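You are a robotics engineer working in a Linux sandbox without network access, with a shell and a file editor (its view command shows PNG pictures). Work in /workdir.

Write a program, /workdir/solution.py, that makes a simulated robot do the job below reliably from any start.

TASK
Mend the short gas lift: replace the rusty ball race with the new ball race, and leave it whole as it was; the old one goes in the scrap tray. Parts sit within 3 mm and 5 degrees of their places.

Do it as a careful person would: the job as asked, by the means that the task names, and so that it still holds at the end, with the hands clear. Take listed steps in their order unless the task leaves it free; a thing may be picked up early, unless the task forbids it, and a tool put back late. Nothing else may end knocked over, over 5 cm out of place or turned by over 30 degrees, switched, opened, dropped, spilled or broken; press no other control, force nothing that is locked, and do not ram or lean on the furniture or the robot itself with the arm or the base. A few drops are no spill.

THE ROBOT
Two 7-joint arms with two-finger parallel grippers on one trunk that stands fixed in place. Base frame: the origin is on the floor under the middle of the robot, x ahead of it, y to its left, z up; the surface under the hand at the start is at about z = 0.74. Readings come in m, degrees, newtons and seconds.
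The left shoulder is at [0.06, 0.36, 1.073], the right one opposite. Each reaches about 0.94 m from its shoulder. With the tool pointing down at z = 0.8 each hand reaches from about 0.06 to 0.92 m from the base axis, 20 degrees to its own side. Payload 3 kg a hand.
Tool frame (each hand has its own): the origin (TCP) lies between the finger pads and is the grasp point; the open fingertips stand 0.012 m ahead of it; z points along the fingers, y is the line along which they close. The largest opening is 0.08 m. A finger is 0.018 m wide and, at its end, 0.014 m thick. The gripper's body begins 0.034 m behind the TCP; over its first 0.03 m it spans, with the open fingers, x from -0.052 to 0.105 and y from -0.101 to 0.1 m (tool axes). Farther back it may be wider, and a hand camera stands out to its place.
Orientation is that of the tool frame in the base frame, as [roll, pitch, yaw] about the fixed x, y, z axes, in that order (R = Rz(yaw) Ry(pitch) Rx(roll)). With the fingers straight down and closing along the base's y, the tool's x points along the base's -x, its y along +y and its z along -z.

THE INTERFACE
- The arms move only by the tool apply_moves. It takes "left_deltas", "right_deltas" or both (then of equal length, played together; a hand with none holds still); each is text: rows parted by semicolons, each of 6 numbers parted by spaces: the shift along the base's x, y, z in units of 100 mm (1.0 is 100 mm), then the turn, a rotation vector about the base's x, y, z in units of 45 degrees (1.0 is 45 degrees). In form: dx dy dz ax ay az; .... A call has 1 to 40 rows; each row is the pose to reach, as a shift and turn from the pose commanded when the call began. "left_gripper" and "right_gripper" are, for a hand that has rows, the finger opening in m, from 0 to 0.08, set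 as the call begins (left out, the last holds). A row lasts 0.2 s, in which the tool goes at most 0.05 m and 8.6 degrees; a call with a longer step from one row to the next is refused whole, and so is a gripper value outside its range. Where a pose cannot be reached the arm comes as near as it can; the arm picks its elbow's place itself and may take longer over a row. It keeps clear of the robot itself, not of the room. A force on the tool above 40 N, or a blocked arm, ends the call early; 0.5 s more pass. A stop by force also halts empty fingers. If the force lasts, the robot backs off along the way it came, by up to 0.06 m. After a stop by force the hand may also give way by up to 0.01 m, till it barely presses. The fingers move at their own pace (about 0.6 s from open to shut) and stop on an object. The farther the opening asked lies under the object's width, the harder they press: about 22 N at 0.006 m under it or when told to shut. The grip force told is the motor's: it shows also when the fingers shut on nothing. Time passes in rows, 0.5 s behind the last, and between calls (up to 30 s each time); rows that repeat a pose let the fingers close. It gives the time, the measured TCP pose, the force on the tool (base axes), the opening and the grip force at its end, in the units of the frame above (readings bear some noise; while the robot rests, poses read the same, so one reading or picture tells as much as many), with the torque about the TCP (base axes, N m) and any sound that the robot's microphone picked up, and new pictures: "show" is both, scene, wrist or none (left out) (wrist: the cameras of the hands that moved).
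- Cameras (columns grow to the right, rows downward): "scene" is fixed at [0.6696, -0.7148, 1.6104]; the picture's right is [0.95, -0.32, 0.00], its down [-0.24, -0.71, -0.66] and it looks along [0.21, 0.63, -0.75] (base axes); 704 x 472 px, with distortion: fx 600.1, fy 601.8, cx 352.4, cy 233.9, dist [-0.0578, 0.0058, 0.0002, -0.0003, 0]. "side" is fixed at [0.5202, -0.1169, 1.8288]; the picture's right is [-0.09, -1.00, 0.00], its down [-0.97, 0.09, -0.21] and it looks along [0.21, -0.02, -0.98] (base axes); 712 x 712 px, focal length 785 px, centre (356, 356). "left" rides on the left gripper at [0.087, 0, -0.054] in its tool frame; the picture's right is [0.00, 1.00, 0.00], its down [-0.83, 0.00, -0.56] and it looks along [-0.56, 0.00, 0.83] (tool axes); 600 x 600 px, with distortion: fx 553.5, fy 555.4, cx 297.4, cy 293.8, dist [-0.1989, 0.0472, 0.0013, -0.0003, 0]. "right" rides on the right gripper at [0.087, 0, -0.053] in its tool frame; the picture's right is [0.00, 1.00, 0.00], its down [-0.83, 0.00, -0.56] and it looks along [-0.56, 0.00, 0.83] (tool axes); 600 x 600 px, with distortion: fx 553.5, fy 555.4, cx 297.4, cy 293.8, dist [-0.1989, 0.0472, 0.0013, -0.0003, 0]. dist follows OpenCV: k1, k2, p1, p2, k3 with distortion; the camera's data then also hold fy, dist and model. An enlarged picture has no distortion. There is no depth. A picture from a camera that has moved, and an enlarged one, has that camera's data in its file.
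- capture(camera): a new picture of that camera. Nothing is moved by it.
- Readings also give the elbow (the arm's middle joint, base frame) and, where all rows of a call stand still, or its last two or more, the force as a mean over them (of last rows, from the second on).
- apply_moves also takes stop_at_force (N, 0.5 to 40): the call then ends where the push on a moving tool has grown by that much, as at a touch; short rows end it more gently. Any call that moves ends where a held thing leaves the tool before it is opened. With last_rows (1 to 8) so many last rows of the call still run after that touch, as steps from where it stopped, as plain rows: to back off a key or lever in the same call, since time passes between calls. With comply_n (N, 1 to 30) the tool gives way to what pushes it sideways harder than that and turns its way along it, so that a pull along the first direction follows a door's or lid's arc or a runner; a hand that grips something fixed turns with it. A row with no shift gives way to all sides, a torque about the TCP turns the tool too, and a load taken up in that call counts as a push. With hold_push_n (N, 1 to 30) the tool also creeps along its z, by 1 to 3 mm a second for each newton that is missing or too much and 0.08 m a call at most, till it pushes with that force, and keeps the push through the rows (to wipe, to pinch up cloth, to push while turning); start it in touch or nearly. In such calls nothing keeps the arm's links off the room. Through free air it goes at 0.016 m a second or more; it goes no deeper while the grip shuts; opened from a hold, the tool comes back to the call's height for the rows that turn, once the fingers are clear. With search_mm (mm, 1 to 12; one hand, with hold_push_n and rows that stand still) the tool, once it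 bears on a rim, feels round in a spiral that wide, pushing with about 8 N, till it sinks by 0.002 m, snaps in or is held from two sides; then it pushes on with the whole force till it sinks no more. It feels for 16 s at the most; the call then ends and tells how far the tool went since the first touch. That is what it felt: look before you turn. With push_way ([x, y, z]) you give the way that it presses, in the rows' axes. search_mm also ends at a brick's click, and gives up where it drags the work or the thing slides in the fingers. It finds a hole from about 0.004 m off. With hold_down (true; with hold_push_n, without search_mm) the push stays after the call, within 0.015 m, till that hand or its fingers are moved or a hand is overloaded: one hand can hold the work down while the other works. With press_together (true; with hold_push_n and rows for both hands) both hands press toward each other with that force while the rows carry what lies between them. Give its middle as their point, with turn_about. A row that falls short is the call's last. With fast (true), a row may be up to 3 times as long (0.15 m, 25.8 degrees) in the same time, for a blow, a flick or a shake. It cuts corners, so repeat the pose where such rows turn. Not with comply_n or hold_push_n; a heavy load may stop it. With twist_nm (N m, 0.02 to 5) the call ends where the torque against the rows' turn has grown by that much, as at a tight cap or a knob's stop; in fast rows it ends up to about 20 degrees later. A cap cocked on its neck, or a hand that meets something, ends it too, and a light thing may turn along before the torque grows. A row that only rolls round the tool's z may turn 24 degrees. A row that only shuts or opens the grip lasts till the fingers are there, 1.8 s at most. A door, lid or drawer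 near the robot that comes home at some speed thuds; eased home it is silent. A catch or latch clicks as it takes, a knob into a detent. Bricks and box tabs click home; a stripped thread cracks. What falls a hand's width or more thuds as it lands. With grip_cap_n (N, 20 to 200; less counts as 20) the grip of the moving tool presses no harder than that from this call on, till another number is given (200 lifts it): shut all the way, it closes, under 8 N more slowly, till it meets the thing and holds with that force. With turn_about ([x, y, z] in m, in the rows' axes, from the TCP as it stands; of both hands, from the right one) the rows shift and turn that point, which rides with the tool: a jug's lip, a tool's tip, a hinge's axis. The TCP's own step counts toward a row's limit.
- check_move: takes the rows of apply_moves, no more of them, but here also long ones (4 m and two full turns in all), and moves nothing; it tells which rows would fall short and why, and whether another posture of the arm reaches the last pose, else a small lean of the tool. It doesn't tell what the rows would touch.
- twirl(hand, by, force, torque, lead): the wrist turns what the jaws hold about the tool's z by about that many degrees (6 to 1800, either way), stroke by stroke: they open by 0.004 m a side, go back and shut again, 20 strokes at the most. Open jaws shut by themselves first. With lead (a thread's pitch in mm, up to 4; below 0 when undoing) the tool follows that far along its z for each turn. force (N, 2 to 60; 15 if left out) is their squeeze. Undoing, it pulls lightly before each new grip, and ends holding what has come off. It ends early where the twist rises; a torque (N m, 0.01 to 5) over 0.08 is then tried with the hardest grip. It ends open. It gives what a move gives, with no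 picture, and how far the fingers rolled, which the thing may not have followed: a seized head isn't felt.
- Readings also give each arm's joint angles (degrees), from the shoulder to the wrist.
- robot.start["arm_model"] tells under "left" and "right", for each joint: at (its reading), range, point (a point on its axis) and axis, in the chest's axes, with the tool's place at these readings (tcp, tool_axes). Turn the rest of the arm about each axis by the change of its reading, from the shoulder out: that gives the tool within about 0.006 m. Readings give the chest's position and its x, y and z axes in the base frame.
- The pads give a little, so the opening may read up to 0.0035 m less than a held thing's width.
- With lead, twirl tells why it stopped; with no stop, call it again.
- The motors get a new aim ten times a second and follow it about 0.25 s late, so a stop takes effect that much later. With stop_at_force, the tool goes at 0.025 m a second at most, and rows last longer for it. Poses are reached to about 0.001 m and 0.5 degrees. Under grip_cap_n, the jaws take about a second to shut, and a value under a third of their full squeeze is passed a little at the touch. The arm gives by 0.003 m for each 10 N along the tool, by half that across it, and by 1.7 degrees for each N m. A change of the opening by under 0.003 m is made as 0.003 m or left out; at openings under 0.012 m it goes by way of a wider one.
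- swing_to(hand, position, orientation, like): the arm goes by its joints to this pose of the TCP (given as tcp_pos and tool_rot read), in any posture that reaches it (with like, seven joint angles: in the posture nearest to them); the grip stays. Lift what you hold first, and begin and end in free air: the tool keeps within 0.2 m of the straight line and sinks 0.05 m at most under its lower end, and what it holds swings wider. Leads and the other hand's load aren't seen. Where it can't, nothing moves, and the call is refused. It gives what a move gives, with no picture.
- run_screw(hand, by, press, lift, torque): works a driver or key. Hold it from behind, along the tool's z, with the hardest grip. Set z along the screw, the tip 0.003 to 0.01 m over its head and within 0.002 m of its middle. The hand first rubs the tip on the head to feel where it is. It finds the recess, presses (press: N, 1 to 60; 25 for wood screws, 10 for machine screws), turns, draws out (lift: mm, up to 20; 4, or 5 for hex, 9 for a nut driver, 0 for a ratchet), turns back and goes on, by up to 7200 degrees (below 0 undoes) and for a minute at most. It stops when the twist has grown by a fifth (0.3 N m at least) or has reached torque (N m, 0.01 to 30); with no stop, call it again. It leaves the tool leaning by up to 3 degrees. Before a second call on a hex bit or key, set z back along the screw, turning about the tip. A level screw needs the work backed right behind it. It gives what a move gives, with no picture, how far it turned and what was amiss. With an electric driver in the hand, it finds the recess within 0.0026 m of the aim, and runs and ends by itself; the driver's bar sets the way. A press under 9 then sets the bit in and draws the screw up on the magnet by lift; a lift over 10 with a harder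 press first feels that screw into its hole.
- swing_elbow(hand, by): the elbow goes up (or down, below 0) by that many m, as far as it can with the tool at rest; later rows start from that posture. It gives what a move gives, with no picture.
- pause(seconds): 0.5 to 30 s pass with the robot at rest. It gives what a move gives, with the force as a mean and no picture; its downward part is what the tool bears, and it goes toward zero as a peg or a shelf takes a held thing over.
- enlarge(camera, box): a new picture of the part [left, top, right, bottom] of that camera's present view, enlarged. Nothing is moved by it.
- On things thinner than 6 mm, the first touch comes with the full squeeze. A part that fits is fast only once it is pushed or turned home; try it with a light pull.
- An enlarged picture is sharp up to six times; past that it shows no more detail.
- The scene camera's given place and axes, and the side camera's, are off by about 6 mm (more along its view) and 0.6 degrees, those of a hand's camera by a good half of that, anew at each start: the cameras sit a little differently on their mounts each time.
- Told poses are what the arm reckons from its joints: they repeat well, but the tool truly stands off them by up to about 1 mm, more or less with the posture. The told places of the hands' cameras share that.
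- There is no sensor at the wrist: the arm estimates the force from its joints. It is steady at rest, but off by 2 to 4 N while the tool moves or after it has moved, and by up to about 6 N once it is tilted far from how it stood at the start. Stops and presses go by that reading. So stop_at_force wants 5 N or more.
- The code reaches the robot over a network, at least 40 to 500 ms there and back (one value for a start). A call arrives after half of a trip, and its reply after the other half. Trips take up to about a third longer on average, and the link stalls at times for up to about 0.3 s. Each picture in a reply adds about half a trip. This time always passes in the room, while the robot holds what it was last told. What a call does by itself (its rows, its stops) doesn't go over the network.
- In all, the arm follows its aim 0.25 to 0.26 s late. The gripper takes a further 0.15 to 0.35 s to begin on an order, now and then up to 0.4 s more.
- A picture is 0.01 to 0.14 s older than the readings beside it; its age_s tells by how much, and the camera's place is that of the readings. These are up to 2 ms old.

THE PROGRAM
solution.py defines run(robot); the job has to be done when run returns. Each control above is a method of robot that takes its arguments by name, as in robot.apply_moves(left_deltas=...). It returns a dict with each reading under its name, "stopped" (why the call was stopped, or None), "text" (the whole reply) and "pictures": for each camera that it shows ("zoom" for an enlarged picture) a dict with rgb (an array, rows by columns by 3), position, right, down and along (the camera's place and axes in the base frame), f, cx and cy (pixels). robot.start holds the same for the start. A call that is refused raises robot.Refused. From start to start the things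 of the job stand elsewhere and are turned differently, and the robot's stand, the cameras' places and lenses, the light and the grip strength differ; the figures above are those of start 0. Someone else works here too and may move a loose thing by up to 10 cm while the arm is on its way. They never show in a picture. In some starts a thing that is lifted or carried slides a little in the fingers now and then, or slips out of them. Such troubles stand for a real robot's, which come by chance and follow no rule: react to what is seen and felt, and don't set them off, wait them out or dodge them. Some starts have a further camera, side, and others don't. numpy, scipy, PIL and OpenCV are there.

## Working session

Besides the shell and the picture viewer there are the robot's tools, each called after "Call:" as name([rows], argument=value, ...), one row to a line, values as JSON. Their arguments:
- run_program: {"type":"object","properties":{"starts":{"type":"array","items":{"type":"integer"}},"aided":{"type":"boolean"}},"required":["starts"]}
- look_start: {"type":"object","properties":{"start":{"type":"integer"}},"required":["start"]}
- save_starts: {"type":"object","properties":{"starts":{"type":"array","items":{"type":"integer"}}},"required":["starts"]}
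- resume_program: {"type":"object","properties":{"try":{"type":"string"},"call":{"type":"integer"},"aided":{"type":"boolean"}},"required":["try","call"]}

Start 0 reads:
t: 0.0
left_tcp_pos: [0.5545, 0.1116, 1.1625]
left_tool_rot: [-180.0, 0.0, 180.0]
left_contact_force: [0.0, 0.0, 0.0]
left_wrist_torque: [0.0, 0.0, 0.0]
left_grip_width: 0.0801
left_finger_force: 0.0
left_joint angles: [21.2, -1.7, 5.4, 107.0, 0.1, 74.7, 26.6]
left_elbow: [0.1251, 0.3271, 1.391]
right_tcp_pos: [0.5185, -0.3018, 1.1393]
right_tool_rot: [-179.8, 0.0, -179.9]
right_contact_force: [0.0, 0.0, 0.0]
right_wrist_torque: [0.0, 0.0, 0.0]
right_grip_width: 0.0801
right_finger_force: 0.1
right_joint angles: [1.8, -17.4, 5.0, 127.2, 1.3, 70.1, 5.9]
right_elbow: [0.0441, -0.353, 1.3991]
chest position: [-0.0001, 0.0001, 1.0731]
chest axes: [[1.0, -0.0004, 0.0], [0.0004, 1.0, 0.0], [0.0, 0.0, 1.0]]
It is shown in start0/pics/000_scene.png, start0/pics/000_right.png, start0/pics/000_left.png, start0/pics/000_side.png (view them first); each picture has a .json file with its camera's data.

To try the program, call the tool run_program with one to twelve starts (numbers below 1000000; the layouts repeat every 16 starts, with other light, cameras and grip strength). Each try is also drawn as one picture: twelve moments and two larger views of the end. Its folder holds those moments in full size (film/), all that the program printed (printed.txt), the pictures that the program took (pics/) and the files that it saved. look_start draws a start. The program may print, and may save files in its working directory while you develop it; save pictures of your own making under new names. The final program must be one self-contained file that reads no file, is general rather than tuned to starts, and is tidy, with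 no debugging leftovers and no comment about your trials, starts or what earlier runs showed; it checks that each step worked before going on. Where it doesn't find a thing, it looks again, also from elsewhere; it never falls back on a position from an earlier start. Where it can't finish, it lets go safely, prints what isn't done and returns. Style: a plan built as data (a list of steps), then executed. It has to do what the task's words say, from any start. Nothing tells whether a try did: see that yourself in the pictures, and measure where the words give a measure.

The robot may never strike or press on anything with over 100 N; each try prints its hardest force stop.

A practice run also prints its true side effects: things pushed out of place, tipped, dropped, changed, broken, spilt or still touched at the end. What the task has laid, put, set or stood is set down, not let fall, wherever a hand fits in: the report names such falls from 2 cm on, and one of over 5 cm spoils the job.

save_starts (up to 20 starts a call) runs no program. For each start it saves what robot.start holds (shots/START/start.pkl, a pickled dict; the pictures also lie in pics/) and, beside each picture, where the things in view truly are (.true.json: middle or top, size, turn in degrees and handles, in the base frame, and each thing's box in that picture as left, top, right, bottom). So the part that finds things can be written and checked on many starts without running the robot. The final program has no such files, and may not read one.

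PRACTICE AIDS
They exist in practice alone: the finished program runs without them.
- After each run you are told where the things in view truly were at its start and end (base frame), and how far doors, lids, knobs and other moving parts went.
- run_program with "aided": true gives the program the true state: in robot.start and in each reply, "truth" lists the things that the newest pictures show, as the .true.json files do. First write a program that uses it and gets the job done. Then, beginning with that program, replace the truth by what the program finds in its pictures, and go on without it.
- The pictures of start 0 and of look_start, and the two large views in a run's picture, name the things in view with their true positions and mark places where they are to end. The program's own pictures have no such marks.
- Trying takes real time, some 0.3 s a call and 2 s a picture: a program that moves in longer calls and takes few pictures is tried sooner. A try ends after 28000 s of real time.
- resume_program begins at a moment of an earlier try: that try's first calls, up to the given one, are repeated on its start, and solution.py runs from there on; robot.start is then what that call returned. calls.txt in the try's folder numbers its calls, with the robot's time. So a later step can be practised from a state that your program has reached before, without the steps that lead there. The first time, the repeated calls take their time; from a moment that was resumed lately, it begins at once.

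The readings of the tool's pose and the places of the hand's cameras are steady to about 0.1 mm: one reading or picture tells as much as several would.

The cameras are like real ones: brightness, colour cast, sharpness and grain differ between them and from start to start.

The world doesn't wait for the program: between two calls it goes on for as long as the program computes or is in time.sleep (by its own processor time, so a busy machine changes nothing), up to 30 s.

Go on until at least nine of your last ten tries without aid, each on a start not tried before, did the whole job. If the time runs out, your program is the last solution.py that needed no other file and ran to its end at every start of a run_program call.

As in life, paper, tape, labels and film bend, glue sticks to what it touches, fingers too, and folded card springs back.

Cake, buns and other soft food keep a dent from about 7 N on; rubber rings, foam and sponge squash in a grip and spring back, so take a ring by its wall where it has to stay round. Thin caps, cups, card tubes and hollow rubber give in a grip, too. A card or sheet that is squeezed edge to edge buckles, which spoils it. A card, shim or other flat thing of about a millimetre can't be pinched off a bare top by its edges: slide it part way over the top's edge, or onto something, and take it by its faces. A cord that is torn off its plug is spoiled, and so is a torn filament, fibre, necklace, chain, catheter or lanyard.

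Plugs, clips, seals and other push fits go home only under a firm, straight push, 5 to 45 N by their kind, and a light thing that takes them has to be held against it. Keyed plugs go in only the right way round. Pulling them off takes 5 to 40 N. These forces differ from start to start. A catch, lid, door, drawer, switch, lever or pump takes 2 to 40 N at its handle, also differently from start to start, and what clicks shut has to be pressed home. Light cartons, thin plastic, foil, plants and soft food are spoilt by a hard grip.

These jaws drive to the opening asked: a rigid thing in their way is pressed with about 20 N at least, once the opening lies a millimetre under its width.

```bash
cd /workdir; ls -laR . | head -50; for f in start0/pics/*.json; do echo $f; cat $f; echo; done; nproc; free -g; python3 -V; pip list 2>/dev/null
```

```text
.:
total 16
drwxr-xr-x  4 agent agent 4096 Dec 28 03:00 .
drwxr-xr-x 22 root  root  4096 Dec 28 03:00 ..
drwxr-xr-x  2 agent agent 4096 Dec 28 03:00 pics
drwxr-xr-x  3 agent agent 4096 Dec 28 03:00 start0

./pics:
total 8
drwxr-xr-x 2 agent agent 4096 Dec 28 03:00 .
drwxr-xr-x 4 agent agent 4096 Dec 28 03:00 ..

./start0:
total 12
drwxr-xr-x 3 agent agent 4096 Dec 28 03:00 .
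drwxr-xr-x 4 agent agent 4096 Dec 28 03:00 ..
drwxr-xr-x 2 agent agent 4096 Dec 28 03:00 pics

./start0/pics:
total 2040
drwxr-xr-x 2 agent agent   4096 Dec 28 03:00 .
drwxr-xr-x 3 agent agent   4096 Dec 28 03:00 ..
-rw-r--r-- 1 agent agent    274 Jan  1  1970 000_left.json
-rw-r--r-- 1 agent agent 449635 Jan  1  1970 000_left.png
-rw-r--r-- 1 agent agent    275 Jan  1  1970 000_right.json
-rw-r--r-- 1 agent agent 420898 Jan  1  1970 000_right.png
-rw-r--r-- 1 agent agent    276 Jan  1  1970 000_scene.json
-rw-r--r-- 1 agent agent 491928 Jan  1  1970 000_scene.png
-rw-r--r-- 1 agent agent    200 Jan  1  1970 000_side.json
-rw-r--r-- 1 agent agent 695371 Jan  1  1970 000_side.png
start0/pics/000_left.json
{"position": [0.4674, 0.112, 1.217], "right": [-0.0004, 1.0, -0.0003], "down": [0.8262, 0.0005, 0.5633], "along": [0.5633, -0.0001, -0.8262], "f": 553.5, "cx": 297.4, "cy": 293.8, "fy": 555.4, "dist": [-0.1989, 0.0472, 0.0013, -0.0003, 0], "model": "radial", "age_s": 0.036}
start0/pics/000_right.json
{"position": [0.431, -0.3024, 1.1929], "right": [-0.003, 1.0, -0.0043], "down": [0.8261, 0.0048, 0.5636], "along": [0.5636, -0.0019, -0.8261], "f": 553.5, "cx": 297.4, "cy": 293.8, "fy": 555.4, "dist": [-0.1989, 0.0472, 0.0013, -0.0003, 0], "model": "radial", "age_s": 0.037}
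start0/pics/000_scene.json
{"position": [0.6696, -0.7148, 1.6104], "right": [0.949, -0.3153, 0.0], "down": [-0.2366, -0.712, -0.6611], "along": [0.2084, 0.6274, -0.7503], "f": 600.1, "cx": 352.4, "cy": 233.9, "fy": 601.8, "dist": [-0.0578, 0.0058, 0.0002, -0.0003, 0], "model": "radial", "age_s": 0.075}
start0/pics/000_side.json
{"position": [0.5202, -0.1169, 1.8288], "right": [-0.0917, -0.9958, 0.0], "down": [-0.9739, 0.0897, -0.2083], "along": [0.2074, -0.0191, -0.9781], "f": 785.3, "cx": 356.0, "cy": 356.0, "age_s": 0.047}
2
               total        used        free      shared  buff/cache   available
Mem:               3           0           3           0           0           3
Swap:              0           0           0
Python 3.13.15
```

View /workdir/start0/pics/000_scene.png

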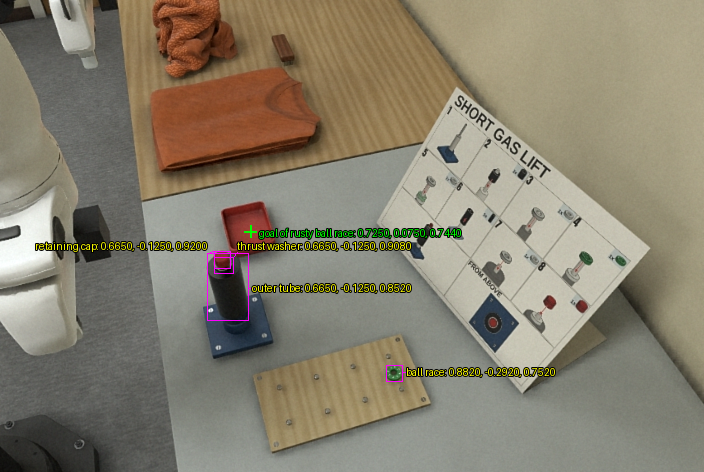

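View /workdir/start0/pics/000_side.png

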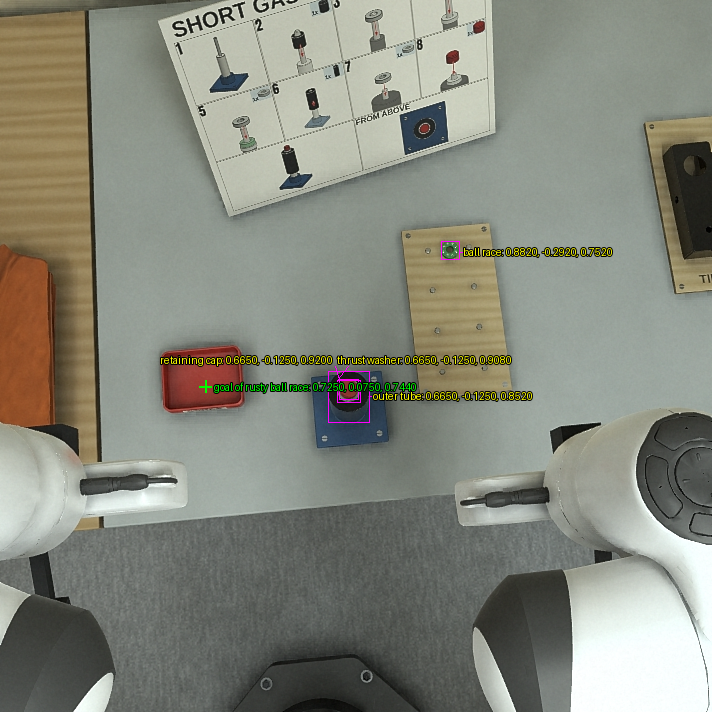

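View /workdir/start0/pics/000_left.png

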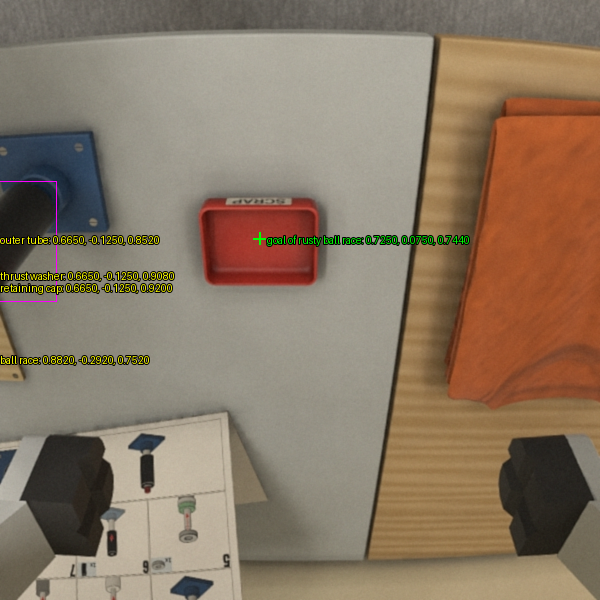

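View /workdir/start0/pics/000_right.png

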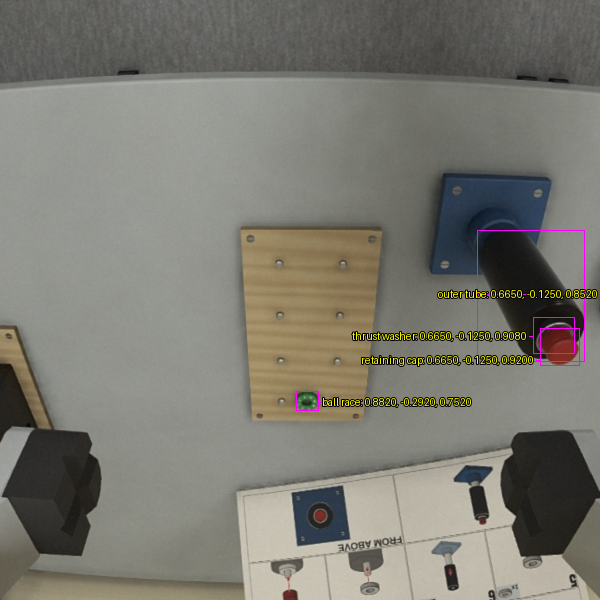

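Call:
save_starts(starts=[0,1,2,3,4,5,6,7,8,9,10,11,12,13,14,15])

```text
shots/0: start.pkl, pics/000_scene.true.json, pics/000_right.true.json, pics/000_left.true.json, pics/000_side.true.json
shots/1: start.pkl, pics/000_scene.true.json, pics/000_right.true.json, pics/000_left.true.json, pics/000_side.true.json
shots/2: start.pkl, pics/000_scene.true.json, pics/000_right.true.json, pics/000_left.true.json, pics/000_side.true.json
shots/3: start.pkl, pics/000_scene.true.json, pics/000_right.true.json, pics/000_left.true.json, pics/000_side.true.json
shots/4: start.pkl, pics/000_scene.true.json, pics/000_right.true.json, pics/000_left.true.json, pics/000_side.true.json
shots/5: start.pkl, pics/000_scene.true.json, pics/000_right.true.json, pics/000_left.true.json, pics/000_side.true.json
shots/6: start.pkl, pics/000_scene.true.json, pics/000_right.true.json, pics/000_left.true.json, pics/000_side.true.json
shots/7: start.pkl, pics/000_scene.true.json, pics/000_right.true.json, pics/000_left.true.json, pics/000_side.true.json
shots/8: start.pkl, pics/000_scene.true.json, pics/000_right.true.json, pics/000_left.true.json, pics/000_side.true.json
shots/9: start.pkl, pics/000_scene.true.json, pics/000_right.true.json, pics/000_left.true.json, pics/000_side.true.json
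shots/10: start.pkl, pics/000_scene.true.json, pics/000_right.true.json, pics/000_left.true.json, pics/000_side.true.json
shots/11: start.pkl, pics/000_scene.true.json, pics/000_right.true.json, pics/000_left.true.json, pics/000_side.true.json
shots/12: start.pkl, pics/000_scene.true.json, pics/000_right.true.json, pics/000_left.true.json, pics/000_side.true.json
shots/13: start.pkl, pics/000_scene.true.json, pics/000_right.true.json, pics/000_left.true.json, pics/000_side.true.json
shots/14: start.pkl, pics/000_scene.true.json, pics/000_right.true.json, pics/000_left.true.json, pics/000_side.true.json
shots/15: start.pkl, pics/000_scene.true.json, pics/000_right.true.json, pics/000_left.true.json, pics/000_side.true.json
```

```bash
cd /workdir; ls shots/0/pics; cat shots/0/pics/000_scene.true.json; echo; python3 -c "
import pickle,numpy as np
d=pickle.load(open('shots/0/start.pkl','rb'))
for k,v in d.items():
    if k=='pictures':
        for c,p in v.items(): print(c,{a:(b if a!='rgb' else b.shape) for a,b in p.items()})
    else: print(k,repr(v))
import cv2,scipy;print(cv2.__version__,scipy.__version__,np.__version__)
"
```

```text
000_left.json
000_left.png
000_left.true.json
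000_right.json
000_right.png
000_right.true.json
000_scene.json
000_scene.png
000_scene.true.json
000_side.json
000_side.png
000_side.true.json
{"time_s": 0.0, "things": [{"name": "ball race", "centre": [0.882, -0.292, 0.752], "size": [0.026, 0.026, 0.008], "yaw": 151.0, "tilt": 0, "foot_top_z": [0.748, 0.756], "box": [386, 365, 402, 381]}, {"name": "outer tube", "centre": [0.665, -0.125, 0.852], "size": [0.05, 0.05, 0.106], "yaw": -90.0, "tilt": 0, "foot_top_z": [0.799, 0.905], "box": [207, 253, 248, 320]}, {"name": "thrust washer", "centre": [0.665, -0.125, 0.908], "size": [0.027, 0.027, 0.007], "yaw": -90.0, "tilt": 0, "foot_top_z": [0.905, 0.912], "box": [214, 257, 233, 273]}, {"name": "retaining cap", "centre": [0.665, -0.125, 0.92], "size": [0.022, 0.022, 0.015], "yaw": -90.0, "tilt": 0, "foot_top_z": [0.913, 0.928], "box": [214, 251, 230, 268]}, {"name": "scrap tray", "top": [0.725, 0.075, 0.744], "size": [0.1, 0.076], "yaw": -90.0}]}
stopped None
text 't: 0.0\nleft_tcp_pos: [0.5545, 0.1116, 1.1625]\nleft_tool_rot: [-180.0, 0.0, 180.0]\nleft_contact_force: [0.0, 0.0, 0.0]\nleft_wrist_torque: [0.0, 0.0, 0.0]\nleft_grip_width: 0.0801\nleft_finger_force: 0.0\nleft_joint angles: [21.2, -1.7, 5.4, 107.0, 0.1, 74.7, 26.6]\nleft_elbow: [0.1251, 0.3271, 1.391]\nright_tcp_pos: [0.5185, -0.3018, 1.1393]\nright_tool_rot: [-179.8, 0.0, -179.9]\nright_contact_force: [0.0, 0.0, 0.0]\nright_wrist_torque: [0.0, 0.0, 0.0]\nright_grip_width: 0.0801\nright_finger_force: 0.1\nright_joint angles: [1.8, -17.4, 5.0, 127.2, 1.3, 70.1, 5.9]\nright_elbow: [0.0441, -0.353, 1.3991]\nchest position: [-0.0001, 0.0001, 1.0731]\nchest axes: [[1.0, -0.0004, 0.0], [0.0004, 1.0, 0.0], [0.0, 0.0, 1.0]]'
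t 0.0
left_tcp_pos [0.5545, 0.1116, 1.1625]
left_tool_rot [-180.0, 0.0, 180.0]
left_contact_force [0.0, 0.0, 0.0]
left_wrist_torque [0.0, 0.0, 0.0]
left_grip_width 0.0801
left_finger_force 0.0
left_joint angles [21.2, -1.7, 5.4, 107.0, 0.1, 74.7, 26.6]
left_elbow [0.1251, 0.3271, 1.391]
right_tcp_pos [0.5185, -0.3018, 1.1393]
right_tool_rot [-179.8, 0.0, -179.9]
right_contact_force [0.0, 0.0, 0.0]
right_wrist_torque [0.0, 0.0, 0.0]
right_grip_width 0.0801
right_finger_force 0.1
right_joint angles [1.8, -17.4, 5.0, 127.2, 1.3, 70.1, 5.9]
right_elbow [0.0441, -0.353, 1.3991]
chest position [-0.0001, 0.0001, 1.0731]
chest axes [[1.0, -0.0004, 0.0], [0.0004, 1.0, 0.0], [0.0, 0.0, 1.0]]
scene {'position': array([ 0.6696, -0.7148,  1.6104]), 'right': array([ 0.949 , -0.3153,  0.    ]), 'down': array([-0.2366, -0.712 , -0.6611]), 'along': array([ 0.2084,  0.6274, -0.7503]), 'f': 600.1, 'cx': 352.4, 'cy': 233.9, 'fy': 601.8, 'dist': array([-0.0578,  0.0058,  0.0002, -0.0003,  0.    ]), 'model': 'radial', 'age_s': 0.075, 'rgb': (472, 704, 3)}
right {'position': array([ 0.431 , -0.3024,  1.1929]), 'right': array([-0.003 ,  1.    , -0.0043]), 'down': array([0.8261, 0.0048, 0.5636]), 'along': array([ 0.5636, -0.0019, -0.8261]), 'f': 553.5, 'cx': 297.4, 'cy': 293.8, 'fy': 555.4, 'dist': array([-0.1989,  0.0472,  0.0013, -0.0003,  0.    ]), 'model': 'radial', 'age_s': 0.037, 'rgb': (600, 600, 3)}
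left {'position': array([0.4674, 0.112 , 1.217 ]), 'right': array([-4.e-04,  1.e+00, -3.e-04]), 'down': array([8.262e-01, 5.000e-04, 5.633e-01]), 'along': array([ 5.633e-01, -1.000e-04, -8.262e-01]), 'f': 553.5, 'cx': 297.4, 'cy': 293.8, 'fy': 555.4, 'dist': array([-0.1989,  0.0472,  0.0013, -0.0003,  0.    ]), 'model': 'radial', 'age_s': 0.036, 'rgb': (600, 600, 3)}
side {'position': array([ 0.5202, -0.1169,  1.8288]), 'right': array([-0.0917, -0.9958,  0.    ]), 'down': array([-0.9739,  0.0897, -0.2083]), 'along': array([ 0.2074, -0.0191, -0.9781]), 'f': 785.3, 'cx': 356.0, 'cy': 356.0, 'age_s': 0.047, 'rgb': (712, 712, 3)}
arm_model {'left': {'at': [21.21, -1.72, 5.36, 107.01, 0.14, 74.69, 26.56], 'range': [[-164.0, 164.0], [-99.0, 99.0], [-164.0, 164.0], [6.0, 174.0], [-164.0, 164.0], [-33.0, 179.0], [-209.0, 119.0]], 'point': [[0.06, 0.36, 0.0], [0.06, 0.36, 0.0], [0.0511, 0.3634, 0.3159], [0.1249, 0.3266, 0.3183], [0.4757, 0.1512, 0.2966], [0.4757, 0.1512, 0.2966], [0.5544, 0.1119, 0.1896]], 'axis': [[0.0, 0.0, -1.0], [0.3618, 0.9322, 0.0], [0.028, -0.0109, -0.9995], [0.4472, 0.8944, 0.0028], [-0.8631, 0.4307, 0.2638], [0.4466, 0.8947, 0.0004], [-0.0003, -0.0003, 1.0]], 'slides': [False, False, False, False, False, False, False], 'tcp': [0.5545, 0.112, 0.0896], 'tool_axes': [[-1.0, -0.0006, -0.0003], [-0.0006, 1.0, 0.0003], [0.0003, 0.0003, -1.0]]}, 'right': {'at': [1.8, -17.35, 4.98, 127.16, 1.34, 70.12, 5.93], 'range': [[-164.0, 164.0], [-99.0, 99.0], [-164.0, 164.0], [6.0, 174.0], [-164.0, 164.0], [-33.0, 179.0], [-209.0, 119.0]], 'point': [[0.06, -0.36, 0.0], [0.06, -0.36, 0.0], [-0.0342, -0.363, 0.3016], [0.044, -0.3533, 0.3261], [0.4308, -0.3103, 0.2732], [0.4308, -0.3103, 0.2732], [0.5184, -0.3013, 0.1663]], 'axis': [[0.0, 0.0, 1.0], [-0.0315, 0.9995, 0.0],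 [-0.2981, -0.0094, 0.9545], [-0.1141, 0.9931, -0.0259], [0.9353, 0.0986, -0.3397], [-0.1063, 0.9943, -0.0039], [0.0008, -0.0039, -1.0]], 'slides': [False, False, False, False, False, False, False], 'tcp': [0.5184, -0.3017, 0.0663], 'tool_axes': [[-1.0, -0.003, -0.0008], [-0.003, 1.0, -0.0039], [0.0008, -0.0039, -1.0]]}}
4.12.0 1.16.1 2.3.5
```

```bash
cd /workdir; python3 -c "
import pickle,json,glob
for s in range(16):
    d=pickle.load(open(f'shots/{s}/start.pkl','rb'))
    print(s,list(d['pictures']),d['left_tcp_pos'],d['right_tcp_pos'],d['chest position'],d['pictures']['scene']['position'])
    seen={}
    for f in glob.glob(f'shots/{s}/pics/*.true.json'):
        t=json.load(open(f))
        print(type(t)) if s==0 else None
        for o in (t if isinstance(t,list) else t.get('things',[])):
            seen[o['name']]={k:v for k,v in o.items() if k not in('box','name')}
    for k,v in seen.items(): print('   ',k,v)
"
```

```text
0 ['scene', 'right', 'left', 'side'] [0.5545, 0.1116, 1.1625] [0.5185, -0.3018, 1.1393] [-0.0001, 0.0001, 1.0731] [ 0.6696 -0.7148  1.6104]
<class 'dict'>
<class 'dict'>
<class 'dict'>
<class 'dict'>
    ball race {'centre': [0.882, -0.292, 0.752], 'size': [0.026, 0.026, 0.008], 'yaw': 151.0, 'tilt': 0, 'foot_top_z': [0.748, 0.756]}
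    outer tube {'centre': [0.665, -0.125, 0.852], 'size': [0.05, 0.05, 0.106], 'yaw': -90.0, 'tilt': 0, 'foot_top_z': [0.799, 0.905]}
    thrust washer {'centre': [0.665, -0.125, 0.908], 'size': [0.027, 0.027, 0.007], 'yaw': -90.0, 'tilt': 0, 'foot_top_z': [0.905, 0.912]}
    retaining cap {'centre': [0.665, -0.125, 0.92], 'size': [0.022, 0.022, 0.015], 'yaw': -90.0, 'tilt': 0, 'foot_top_z': [0.913, 0.928]}
    scrap tray {'top': [0.725, 0.075, 0.744], 'size': [0.1, 0.076], 'yaw': -90.0}
1 ['scene', 'right', 'left', 'side'] [0.5714, 0.2453, 1.18] [0.5235, -0.1702, 1.1817] [0.0, 0.0, 1.073] [0.4849 1.0792 1.6261]
    ball race {'centre': [0.796, -0.126, 0.752], 'size': [0.026, 0.026, 0.008], 'yaw': 69.0, 'tilt': 0, 'foot_top_z': [0.748, 0.756]}
    outer tube {'centre': [0.665, 0.025, 0.852], 'size': [0.05, 0.05, 0.106], 'yaw': -90.0, 'tilt': 0, 'foot_top_z': [0.799, 0.905]}
    thrust washer {'centre': [0.665, 0.025, 0.908], 'size': [0.027, 0.027, 0.007], 'yaw': -90.0, 'tilt': 0, 'foot_top_z': [0.905, 0.912]}
    retaining cap {'centre': [0.665, 0.025, 0.92], 'size': [0.022, 0.022, 0.015], 'yaw': -90.0, 'tilt': 0, 'foot_top_z': [0.913, 0.928]}
    scrap tray {'top': [0.772, 0.065, 0.744], 'size': [0.1, 0.076], 'yaw': 98.0}
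2 ['scene', 'right', 'left', 'side'] [0.611, 0.2942, 1.1786] [0.5568, -0.2616, 1.1826] [0.0, -0.0, 1.0728] [0.5253 0.7343 1.438 ]
    ball race {'centre': [0.874, -0.193, 0.752], 'size': [0.026, 0.026, 0.008], 'yaw': -25.0, 'tilt': 0, 'foot_top_z': [0.748, 0.756]}
    outer tube {'centre': [0.665, -0.025, 0.852], 'size': [0.05, 0.05, 0.106], 'yaw': -90.0, 'tilt': 0, 'foot_top_z': [0.799, 0.905]}
    thrust washer {'centre': [0.665, -0.025, 0.908], 'size': [0.027, 0.027, 0.007], 'yaw': -90.0, 'tilt': 0, 'foot_top_z': [0.905, 0.912]}
    retaining cap {'centre': [0.665, -0.025, 0.92], 'size': [0.022, 0.022, 0.015], 'yaw': -90.0, 'tilt': 0, 'foot_top_z': [0.913, 0.928]}
    scrap tray {'top': [0.725, 0.175, 0.744], 'size': [0.1, 0.076], 'yaw': -90.0}
3 ['scene', 'right', 'left', 'side'] [0.6268, 0.2721, 1.1943] [0.5329, -0.2108, 1.1908] [-0.0, 0.0, 1.0729] [0.292  0.939  1.6767]
    ball race {'centre': [0.844, -0.091, 0.752], 'size': [0.026, 0.026, 0.008], 'yaw': 151.0, 'tilt': 0, 'foot_top_z': [0.748, 0.756]}
    outer tube {'centre': [0.665, 0.075, 0.852], 'size': [0.05, 0.05, 0.106], 'yaw': -90.0, 'tilt': 0, 'foot_top_z': [0.799, 0.905]}
    thrust washer {'centre': [0.665, 0.075, 0.908], 'size': [0.027, 0.027, 0.007], 'yaw': -90.0, 'tilt': 0, 'foot_top_z': [0.905, 0.912]}
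    retaining cap {'centre': [0.665, 0.075, 0.92], 'size': [0.022, 0.022, 0.015], 'yaw': -90.0, 'tilt': 0, 'foot_top_z': [0.913, 0.928]}
    scrap tray {'top': [0.795, 0.104, 0.744], 'size': [0.1, 0.076], 'yaw': -19.0}
4 ['scene', 'right', 'left', 'side'] [0.5684, 0.1717, 1.1532] [0.5484, -0.1773, 1.1477] [-0.0001, 0.0, 1.073] [ 0.4246 -0.866   1.7956]
    ball race {'centre': [0.705, -0.14, 0.752], 'size': [0.026, 0.026, 0.008], 'yaw': 168.0, 'tilt': 0, 'foot_top_z': [0.748, 0.756]}
    outer tube {'centre': [0.665, -0.025, 0.852], 'size': [0.05, 0.05, 0.106], 'yaw': -90.0, 'tilt': 0, 'foot_top_z': [0.799, 0.905]}
    thrust washer {'centre': [0.665, -0.025, 0.908], 'size': [0.027, 0.027, 0.007], 'yaw': -90.0, 'tilt': 0, 'foot_top_z': [0.905, 0.912]}
    retaining cap {'centre': [0.665, -0.025, 0.92], 'size': [0.022, 0.022, 0.015], 'yaw': -90.0, 'tilt': 0, 'foot_top_z': [0.913, 0.928]}
    scrap tray {'centre': [0.725, 0.175, 0.753], 'size': [0.11, 0.085, 0.026], 'yaw': -90.0, 'tilt': 0, 'foot_top_z': [0.74, 0.766]}
5 ['scene', 'right', 'left', 'side'] [0.6126, 0.2871, 1.1667] [0.6345, -0.1654, 1.1554] [-0.0001, 0.0, 1.0729] [ 0.9414 -0.4653  1.6476]
    ball race {'centre': [0.812, -0.085, 0.752], 'size': [0.026, 0.026, 0.008], 'yaw': -35.0, 'tilt': 0, 'foot_top_z': [0.748, 0.756]}
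    outer tube {'centre': [0.665, 0.075, 0.852], 'size': [0.05, 0.05, 0.106], 'yaw': -90.0, 'tilt': 0, 'foot_top_z': [0.799, 0.905]}
    thrust washer {'centre': [0.665, 0.075, 0.908], 'size': [0.027, 0.027, 0.007], 'yaw': -90.0, 'tilt': 0, 'foot_top_z': [0.905, 0.912]}
    retaining cap {'centre': [0.665, 0.075, 0.92], 'size': [0.022, 0.022, 0.015], 'yaw': -90.0, 'tilt': 0, 'foot_top_z': [0.913, 0.928]}
    scrap tray {'centre': [0.725, 0.275, 0.753], 'size': [0.11, 0.085, 0.026], 'yaw': -90.0, 'tilt': 0, 'foot_top_z': [0.74, 0.766]}
6 ['scene', 'right', 'left', 'side'] [0.5411, 0.156, 1.1352] [0.6145, -0.26, 1.2006] [-0.0001, -0.0001, 1.0729] [0.67   0.4875 1.6801]
    ball race {'centre': [0.764, -0.176, 0.752], 'size': [0.026, 0.026, 0.008], 'yaw': -168.0, 'tilt': 0, 'foot_top_z': [0.748, 0.756]}
    outer tube {'centre': [0.665, -0.025, 0.852], 'size': [0.05, 0.05, 0.106], 'yaw': -90.0, 'tilt': 0, 'foot_top_z': [0.799, 0.905]}
    thrust washer {'centre': [0.665, -0.025, 0.908], 'size': [0.027, 0.027, 0.007], 'yaw': -90.0, 'tilt': 0, 'foot_top_z': [0.905, 0.912]}
    retaining cap {'centre': [0.665, -0.025, 0.92], 'size': [0.022, 0.022, 0.015], 'yaw': -90.0, 'tilt': 0, 'foot_top_z': [0.913, 0.928]}
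    scrap tray {'centre': [0.725, 0.175, 0.753], 'size': [0.11, 0.085, 0.026], 'yaw': -90.0, 'tilt': 0, 'foot_top_z': [0.74, 0.766]}
7 ['scene', 'right', 'left', 'side'] [0.6098, 0.243, 1.2033] [0.5388, -0.3411, 1.1291] [-0.0001, 0.0, 1.073] [ 0.6386 -0.5283  1.646 ]
    ball race {'centre': [0.726, -0.222, 0.752], 'size': [0.026, 0.026, 0.008], 'yaw': 147.0, 'tilt': 0, 'foot_top_z': [0.748, 0.756]}
    outer tube {'centre': [0.665, -0.075, 0.852], 'size': [0.05, 0.05, 0.106], 'yaw': -90.0, 'tilt': 0, 'foot_top_z': [0.799, 0.905]}
    thrust washer {'centre': [0.665, -0.075, 0.908], 'size': [0.027, 0.027, 0.007], 'yaw': -90.0, 'tilt': 0, 'foot_top_z': [0.905, 0.912]}
    retaining cap {'centre': [0.665, -0.075, 0.92], 'size': [0.022, 0.022, 0.015], 'yaw': -90.0, 'tilt': 0, 'foot_top_z': [0.913, 0.928]}
    scrap tray {'top': [0.725, 0.125, 0.744], 'size': [0.1, 0.076], 'yaw': -90.0}
8 ['scene', 'right', 'left', 'side'] [0.5562, 0.3073, 1.1205] [0.5834, -0.1891, 1.1775] [-0.0, 0.0001, 1.073] [ 0.6164 -0.412   1.6595]
    ball race {'centre': [0.833, -0.07, 0.752], 'size': [0.026, 0.026, 0.008], 'yaw': 105.0, 'tilt': 0, 'foot_top_z': [0.748, 0.756]}
    outer tube {'centre': [0.715, 0.075, 0.852], 'size': [0.05, 0.05, 0.106], 'yaw': -90.0, 'tilt': 0, 'foot_top_z': [0.799, 0.905]}
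    thrust washer {'centre': [0.715, 0.075, 0.908], 'size': [0.027, 0.027, 0.007], 'yaw': -90.0, 'tilt': 0, 'foot_top_z': [0.905, 0.912]}
    retaining cap {'centre': [0.715, 0.075, 0.92], 'size': [0.022, 0.022, 0.015], 'yaw': -90.0, 'tilt': 0, 'foot_top_z': [0.913, 0.928]}
    scrap tray {'centre': [0.775, 0.275, 0.753], 'size': [0.11, 0.085, 0.026], 'yaw': -90.0, 'tilt': 0, 'foot_top_z': [0.74, 0.766]}
9 ['scene', 'right', 'left', 'side'] [0.592, 0.2215, 1.1642] [0.5057, -0.2021, 1.1959] [-0.0, 0.0001, 1.0727] [0.5964 0.7308 1.4523]
    ball race {'centre': [0.865, -0.133, 0.752], 'size': [0.026, 0.026, 0.008], 'yaw': -21.0, 'tilt': 0, 'foot_top_z': [0.748, 0.756]}
    outer tube {'centre': [0.665, 0.025, 0.852], 'size': [0.05, 0.05, 0.106], 'yaw': -90.0, 'tilt': 0, 'foot_top_z': [0.799, 0.905]}
    thrust washer {'centre': [0.665, 0.025, 0.908], 'size': [0.027, 0.027, 0.007], 'yaw': -90.0, 'tilt': 0, 'foot_top_z': [0.905, 0.912]}
    retaining cap {'centre': [0.665, 0.025, 0.92], 'size': [0.022, 0.022, 0.015], 'yaw': -90.0, 'tilt': 0, 'foot_top_z': [0.913, 0.928]}
    scrap tray {'centre': [0.725, 0.225, 0.753], 'size': [0.11, 0.085, 0.026], 'yaw': -90.0, 'tilt': 0, 'foot_top_z': [0.74, 0.766]}
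10 ['scene', 'right', 'left', 'side'] [0.5415, 0.1238, 1.1354] [0.4469, -0.2996, 1.1457] [-0.0, 0.0001, 1.0731] [0.7263 0.5026 1.5846]
    ball race {'centre': [0.747, -0.281, 0.752], 'size': [0.026, 0.026, 0.008], 'yaw': 67.0, 'tilt': 0, 'foot_top_z': [0.748, 0.756]}
    outer tube {'centre': [0.665, -0.125, 0.852], 'size': [0.05, 0.05, 0.106], 'yaw': -90.0, 'tilt': 0, 'foot_top_z': [0.799, 0.905]}
    thrust washer {'centre': [0.665, -0.125, 0.908], 'size': [0.027, 0.027, 0.007], 'yaw': -90.0, 'tilt': 0, 'foot_top_z': [0.905, 0.912]}
    retaining cap {'centre': [0.665, -0.125, 0.92], 'size': [0.022, 0.022, 0.015], 'yaw': -90.0, 'tilt': 0, 'foot_top_z': [0.913, 0.928]}
    scrap tray {'centre': [0.725, 0.075, 0.753], 'size': [0.11, 0.085, 0.026], 'yaw': -90.0, 'tilt': 0, 'foot_top_z': [0.74, 0.766]}
11 ['scene', 'right', 'left', 'side'] [0.6568, 0.2087, 1.1448] [0.5017, -0.2528, 1.1356] [-0.0001, -0.0001, 1.073] [ 0.0692 -0.8097  1.5726]
    ball race {'centre': [0.822, -0.276, 0.755], 'size': [0.026, 0.026, 0.008], 'yaw': -70.0, 'tilt': 16, 'foot_top_z': [0.747, 0.764]}
    outer tube {'centre': [0.665, -0.075, 0.852], 'size': [0.05, 0.05, 0.106], 'yaw': -90.0, 'tilt': 0, 'foot_top_z': [0.799, 0.905]}
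    thrust washer {'centre': [0.665, -0.075, 0.908], 'size': [0.027, 0.027, 0.007], 'yaw': -90.0, 'tilt': 0, 'foot_top_z': [0.905, 0.912]}
    retaining cap {'centre': [0.665, -0.075, 0.92], 'size': [0.022, 0.022, 0.015], 'yaw': -90.0, 'tilt': 0, 'foot_top_z': [0.913, 0.928]}
    scrap tray {'centre': [0.725, 0.125, 0.753], 'size': [0.11, 0.085, 0.026], 'yaw': -90.0, 'tilt': 0, 'foot_top_z': [0.74, 0.766]}
12 ['scene', 'right', 'left', 'side'] [0.5168, 0.1538, 1.1159] [0.562, -0.264, 1.1535] [-0.0002, -0.0001, 1.0732] [ 0.6079 -0.6352  1.5676]
    ball race {'centre': [0.856, -0.182, 0.752], 'size': [0.026, 0.026, 0.008], 'yaw': 88.0, 'tilt': 0, 'foot_top_z': [0.748, 0.756]}
    outer tube {'centre': [0.665, -0.025, 0.852], 'size': [0.05, 0.05, 0.106], 'yaw': -90.0, 'tilt': 0, 'foot_top_z': [0.799, 0.905]}
    thrust washer {'centre': [0.665, -0.025, 0.908], 'size': [0.027, 0.027, 0.007], 'yaw': -90.0, 'tilt': 0, 'foot_top_z': [0.905, 0.912]}
    retaining cap {'centre': [0.665, -0.025, 0.92], 'size': [0.022, 0.022, 0.015], 'yaw': -90.0, 'tilt': 0, 'foot_top_z': [0.913, 0.928]}
    scrap tray {'centre': [0.725, 0.175, 0.753], 'size': [0.11, 0.085, 0.026], 'yaw': -90.0, 'tilt': 0, 'foot_top_z': [0.74, 0.766]}
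13 ['scene', 'right', 'left', 'side'] [0.5308, 0.3234, 1.1487] [0.5433, -0.2361, 1.1215] [0.0, -0.0001, 1.073] [0.5203 0.5128 1.6809]
    ball race {'centre': [0.752, -0.096, 0.752], 'size': [0.026, 0.026, 0.008], 'yaw': -84.0, 'tilt': 0, 'foot_top_z': [0.748, 0.756]}
    outer tube {'centre': [0.665, 0.025, 0.852], 'size': [0.05, 0.05, 0.106], 'yaw': -90.0, 'tilt': 0, 'foot_top_z': [0.799, 0.905]}
    thrust washer {'centre': [0.665, 0.025, 0.908], 'size': [0.027, 0.027, 0.007], 'yaw': -90.0, 'tilt': 0, 'foot_top_z': [0.905, 0.912]}
    retaining cap {'centre': [0.665, 0.025, 0.92], 'size': [0.022, 0.022, 0.015], 'yaw': -90.0, 'tilt': 0, 'foot_top_z': [0.913, 0.928]}
    scrap tray {'top': [0.725, 0.225, 0.744], 'size': [0.1, 0.076], 'yaw': -90.0}
14 ['scene', 'right', 'left', 'side'] [0.6483, 0.2297, 1.1986] [0.6134, -0.2677, 1.1541] [0.0, 0.0, 1.073] [ 0.7306 -0.5518  1.6271]
    ball race {'centre': [0.773, -0.195, 0.752], 'size': [0.026, 0.026, 0.008], 'yaw': -112.0, 'tilt': 0, 'foot_top_z': [0.748, 0.756]}
    outer tube {'centre': [0.665, -0.025, 0.852], 'size': [0.05, 0.05, 0.106], 'yaw': -90.0, 'tilt': 0, 'foot_top_z': [0.799, 0.905]}
    thrust washer {'centre': [0.665, -0.025, 0.908], 'size': [0.027, 0.027, 0.007], 'yaw': -90.0, 'tilt': 0, 'foot_top_z': [0.905, 0.912]}
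    retaining cap {'centre': [0.665, -0.025, 0.92], 'size': [0.022, 0.022, 0.015], 'yaw': -90.0, 'tilt': 0, 'foot_top_z': [0.913, 0.928]}
    scrap tray {'top': [0.725, 0.175, 0.744], 'size': [0.1, 0.076], 'yaw': -90.0}
15 ['scene', 'right', 'left', 'side'] [0.6083, 0.2191, 1.1069] [0.5691, -0.3105, 1.1746] [-0.0001, 0.0001, 1.073] [ 0.1727 -0.8903  1.6357]
    ball race {'centre': [0.867, -0.19, 0.752], 'size': [0.026, 0.026, 0.008], 'yaw': -77.0, 'tilt': 0, 'foot_top_z': [0.748, 0.756]}
    outer tube {'centre': [0.665, -0.025, 0.852], 'size': [0.05, 0.05, 0.106], 'yaw': -90.0, 'tilt': 0, 'foot_top_z': [0.799, 0.905]}
    thrust washer {'centre': [0.665, -0.025, 0.908], 'size': [0.027, 0.027, 0.007], 'yaw': -90.0, 'tilt': 0, 'foot_top_z': [0.905, 0.912]}
    retaining cap {'centre': [0.665, -0.025, 0.92], 'size': [0.022, 0.022, 0.015], 'yaw': -90.0, 'tilt': 0, 'foot_top_z': [0.913, 0.928]}
    scrap tray {'centre': [0.725, 0.175, 0.753], 'size': [0.11, 0.085, 0.026], 'yaw': -90.0, 'tilt': 0, 'foot_top_z': [0.74, 0.766]}
```

```bash
cd /workdir; mkdir -p v; cat > mont.py <<'E'
import sys,cv2,numpy as np
def mont(ims,cols,size=None,labels=None):
    if size: ims=[cv2.resize(i,size,interpolation=cv2.INTER_AREA) for i in ims]
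    h=max(i.shape[0] for i in ims); w=max(i.shape[1] for i in ims)
    rows=(len(ims)+cols-1)//cols
    M=np.zeros((rows*h,cols*w,3),np.uint8)
    for k,i in enumerate(ims):
        r,c=divmod(k,cols); M[r*h:r*h+i.shape[0],c*w:c*w+i.shape[1]]=i
        if labels: cv2.putText(M,str(labels[k]),(c*w+4,r*h+18),0,0.6,(0,255,255),2)
    return M
if __name__=='__main__':
    out,cols,w=sys.argv[1],int(sys.argv[2]),int(sys.argv[3]); fs=sys.argv[4:]
    ims=[cv2.imread(f) for f in fs]
    ims=[cv2.resize(i,(w,int(i.shape[0]*w/i.shape[1])),interpolation=cv2.INTER_AREA) for i in ims]
    cv2.imwrite(out,mont(ims,cols,None,[f.replace('/pics','').replace('.png','')[-22:] for f in fs]))
E
python3 mont.py v/a.png 4 440 $(for s in $(seq 0 15); do echo shots/$s/pics/000_side.png; done)
python3 mont.py v/b.png 4 480 $(for s in $(seq 0 15); do echo shots/$s/pics/000_scene.png; done)
```

```text
(no output)
```

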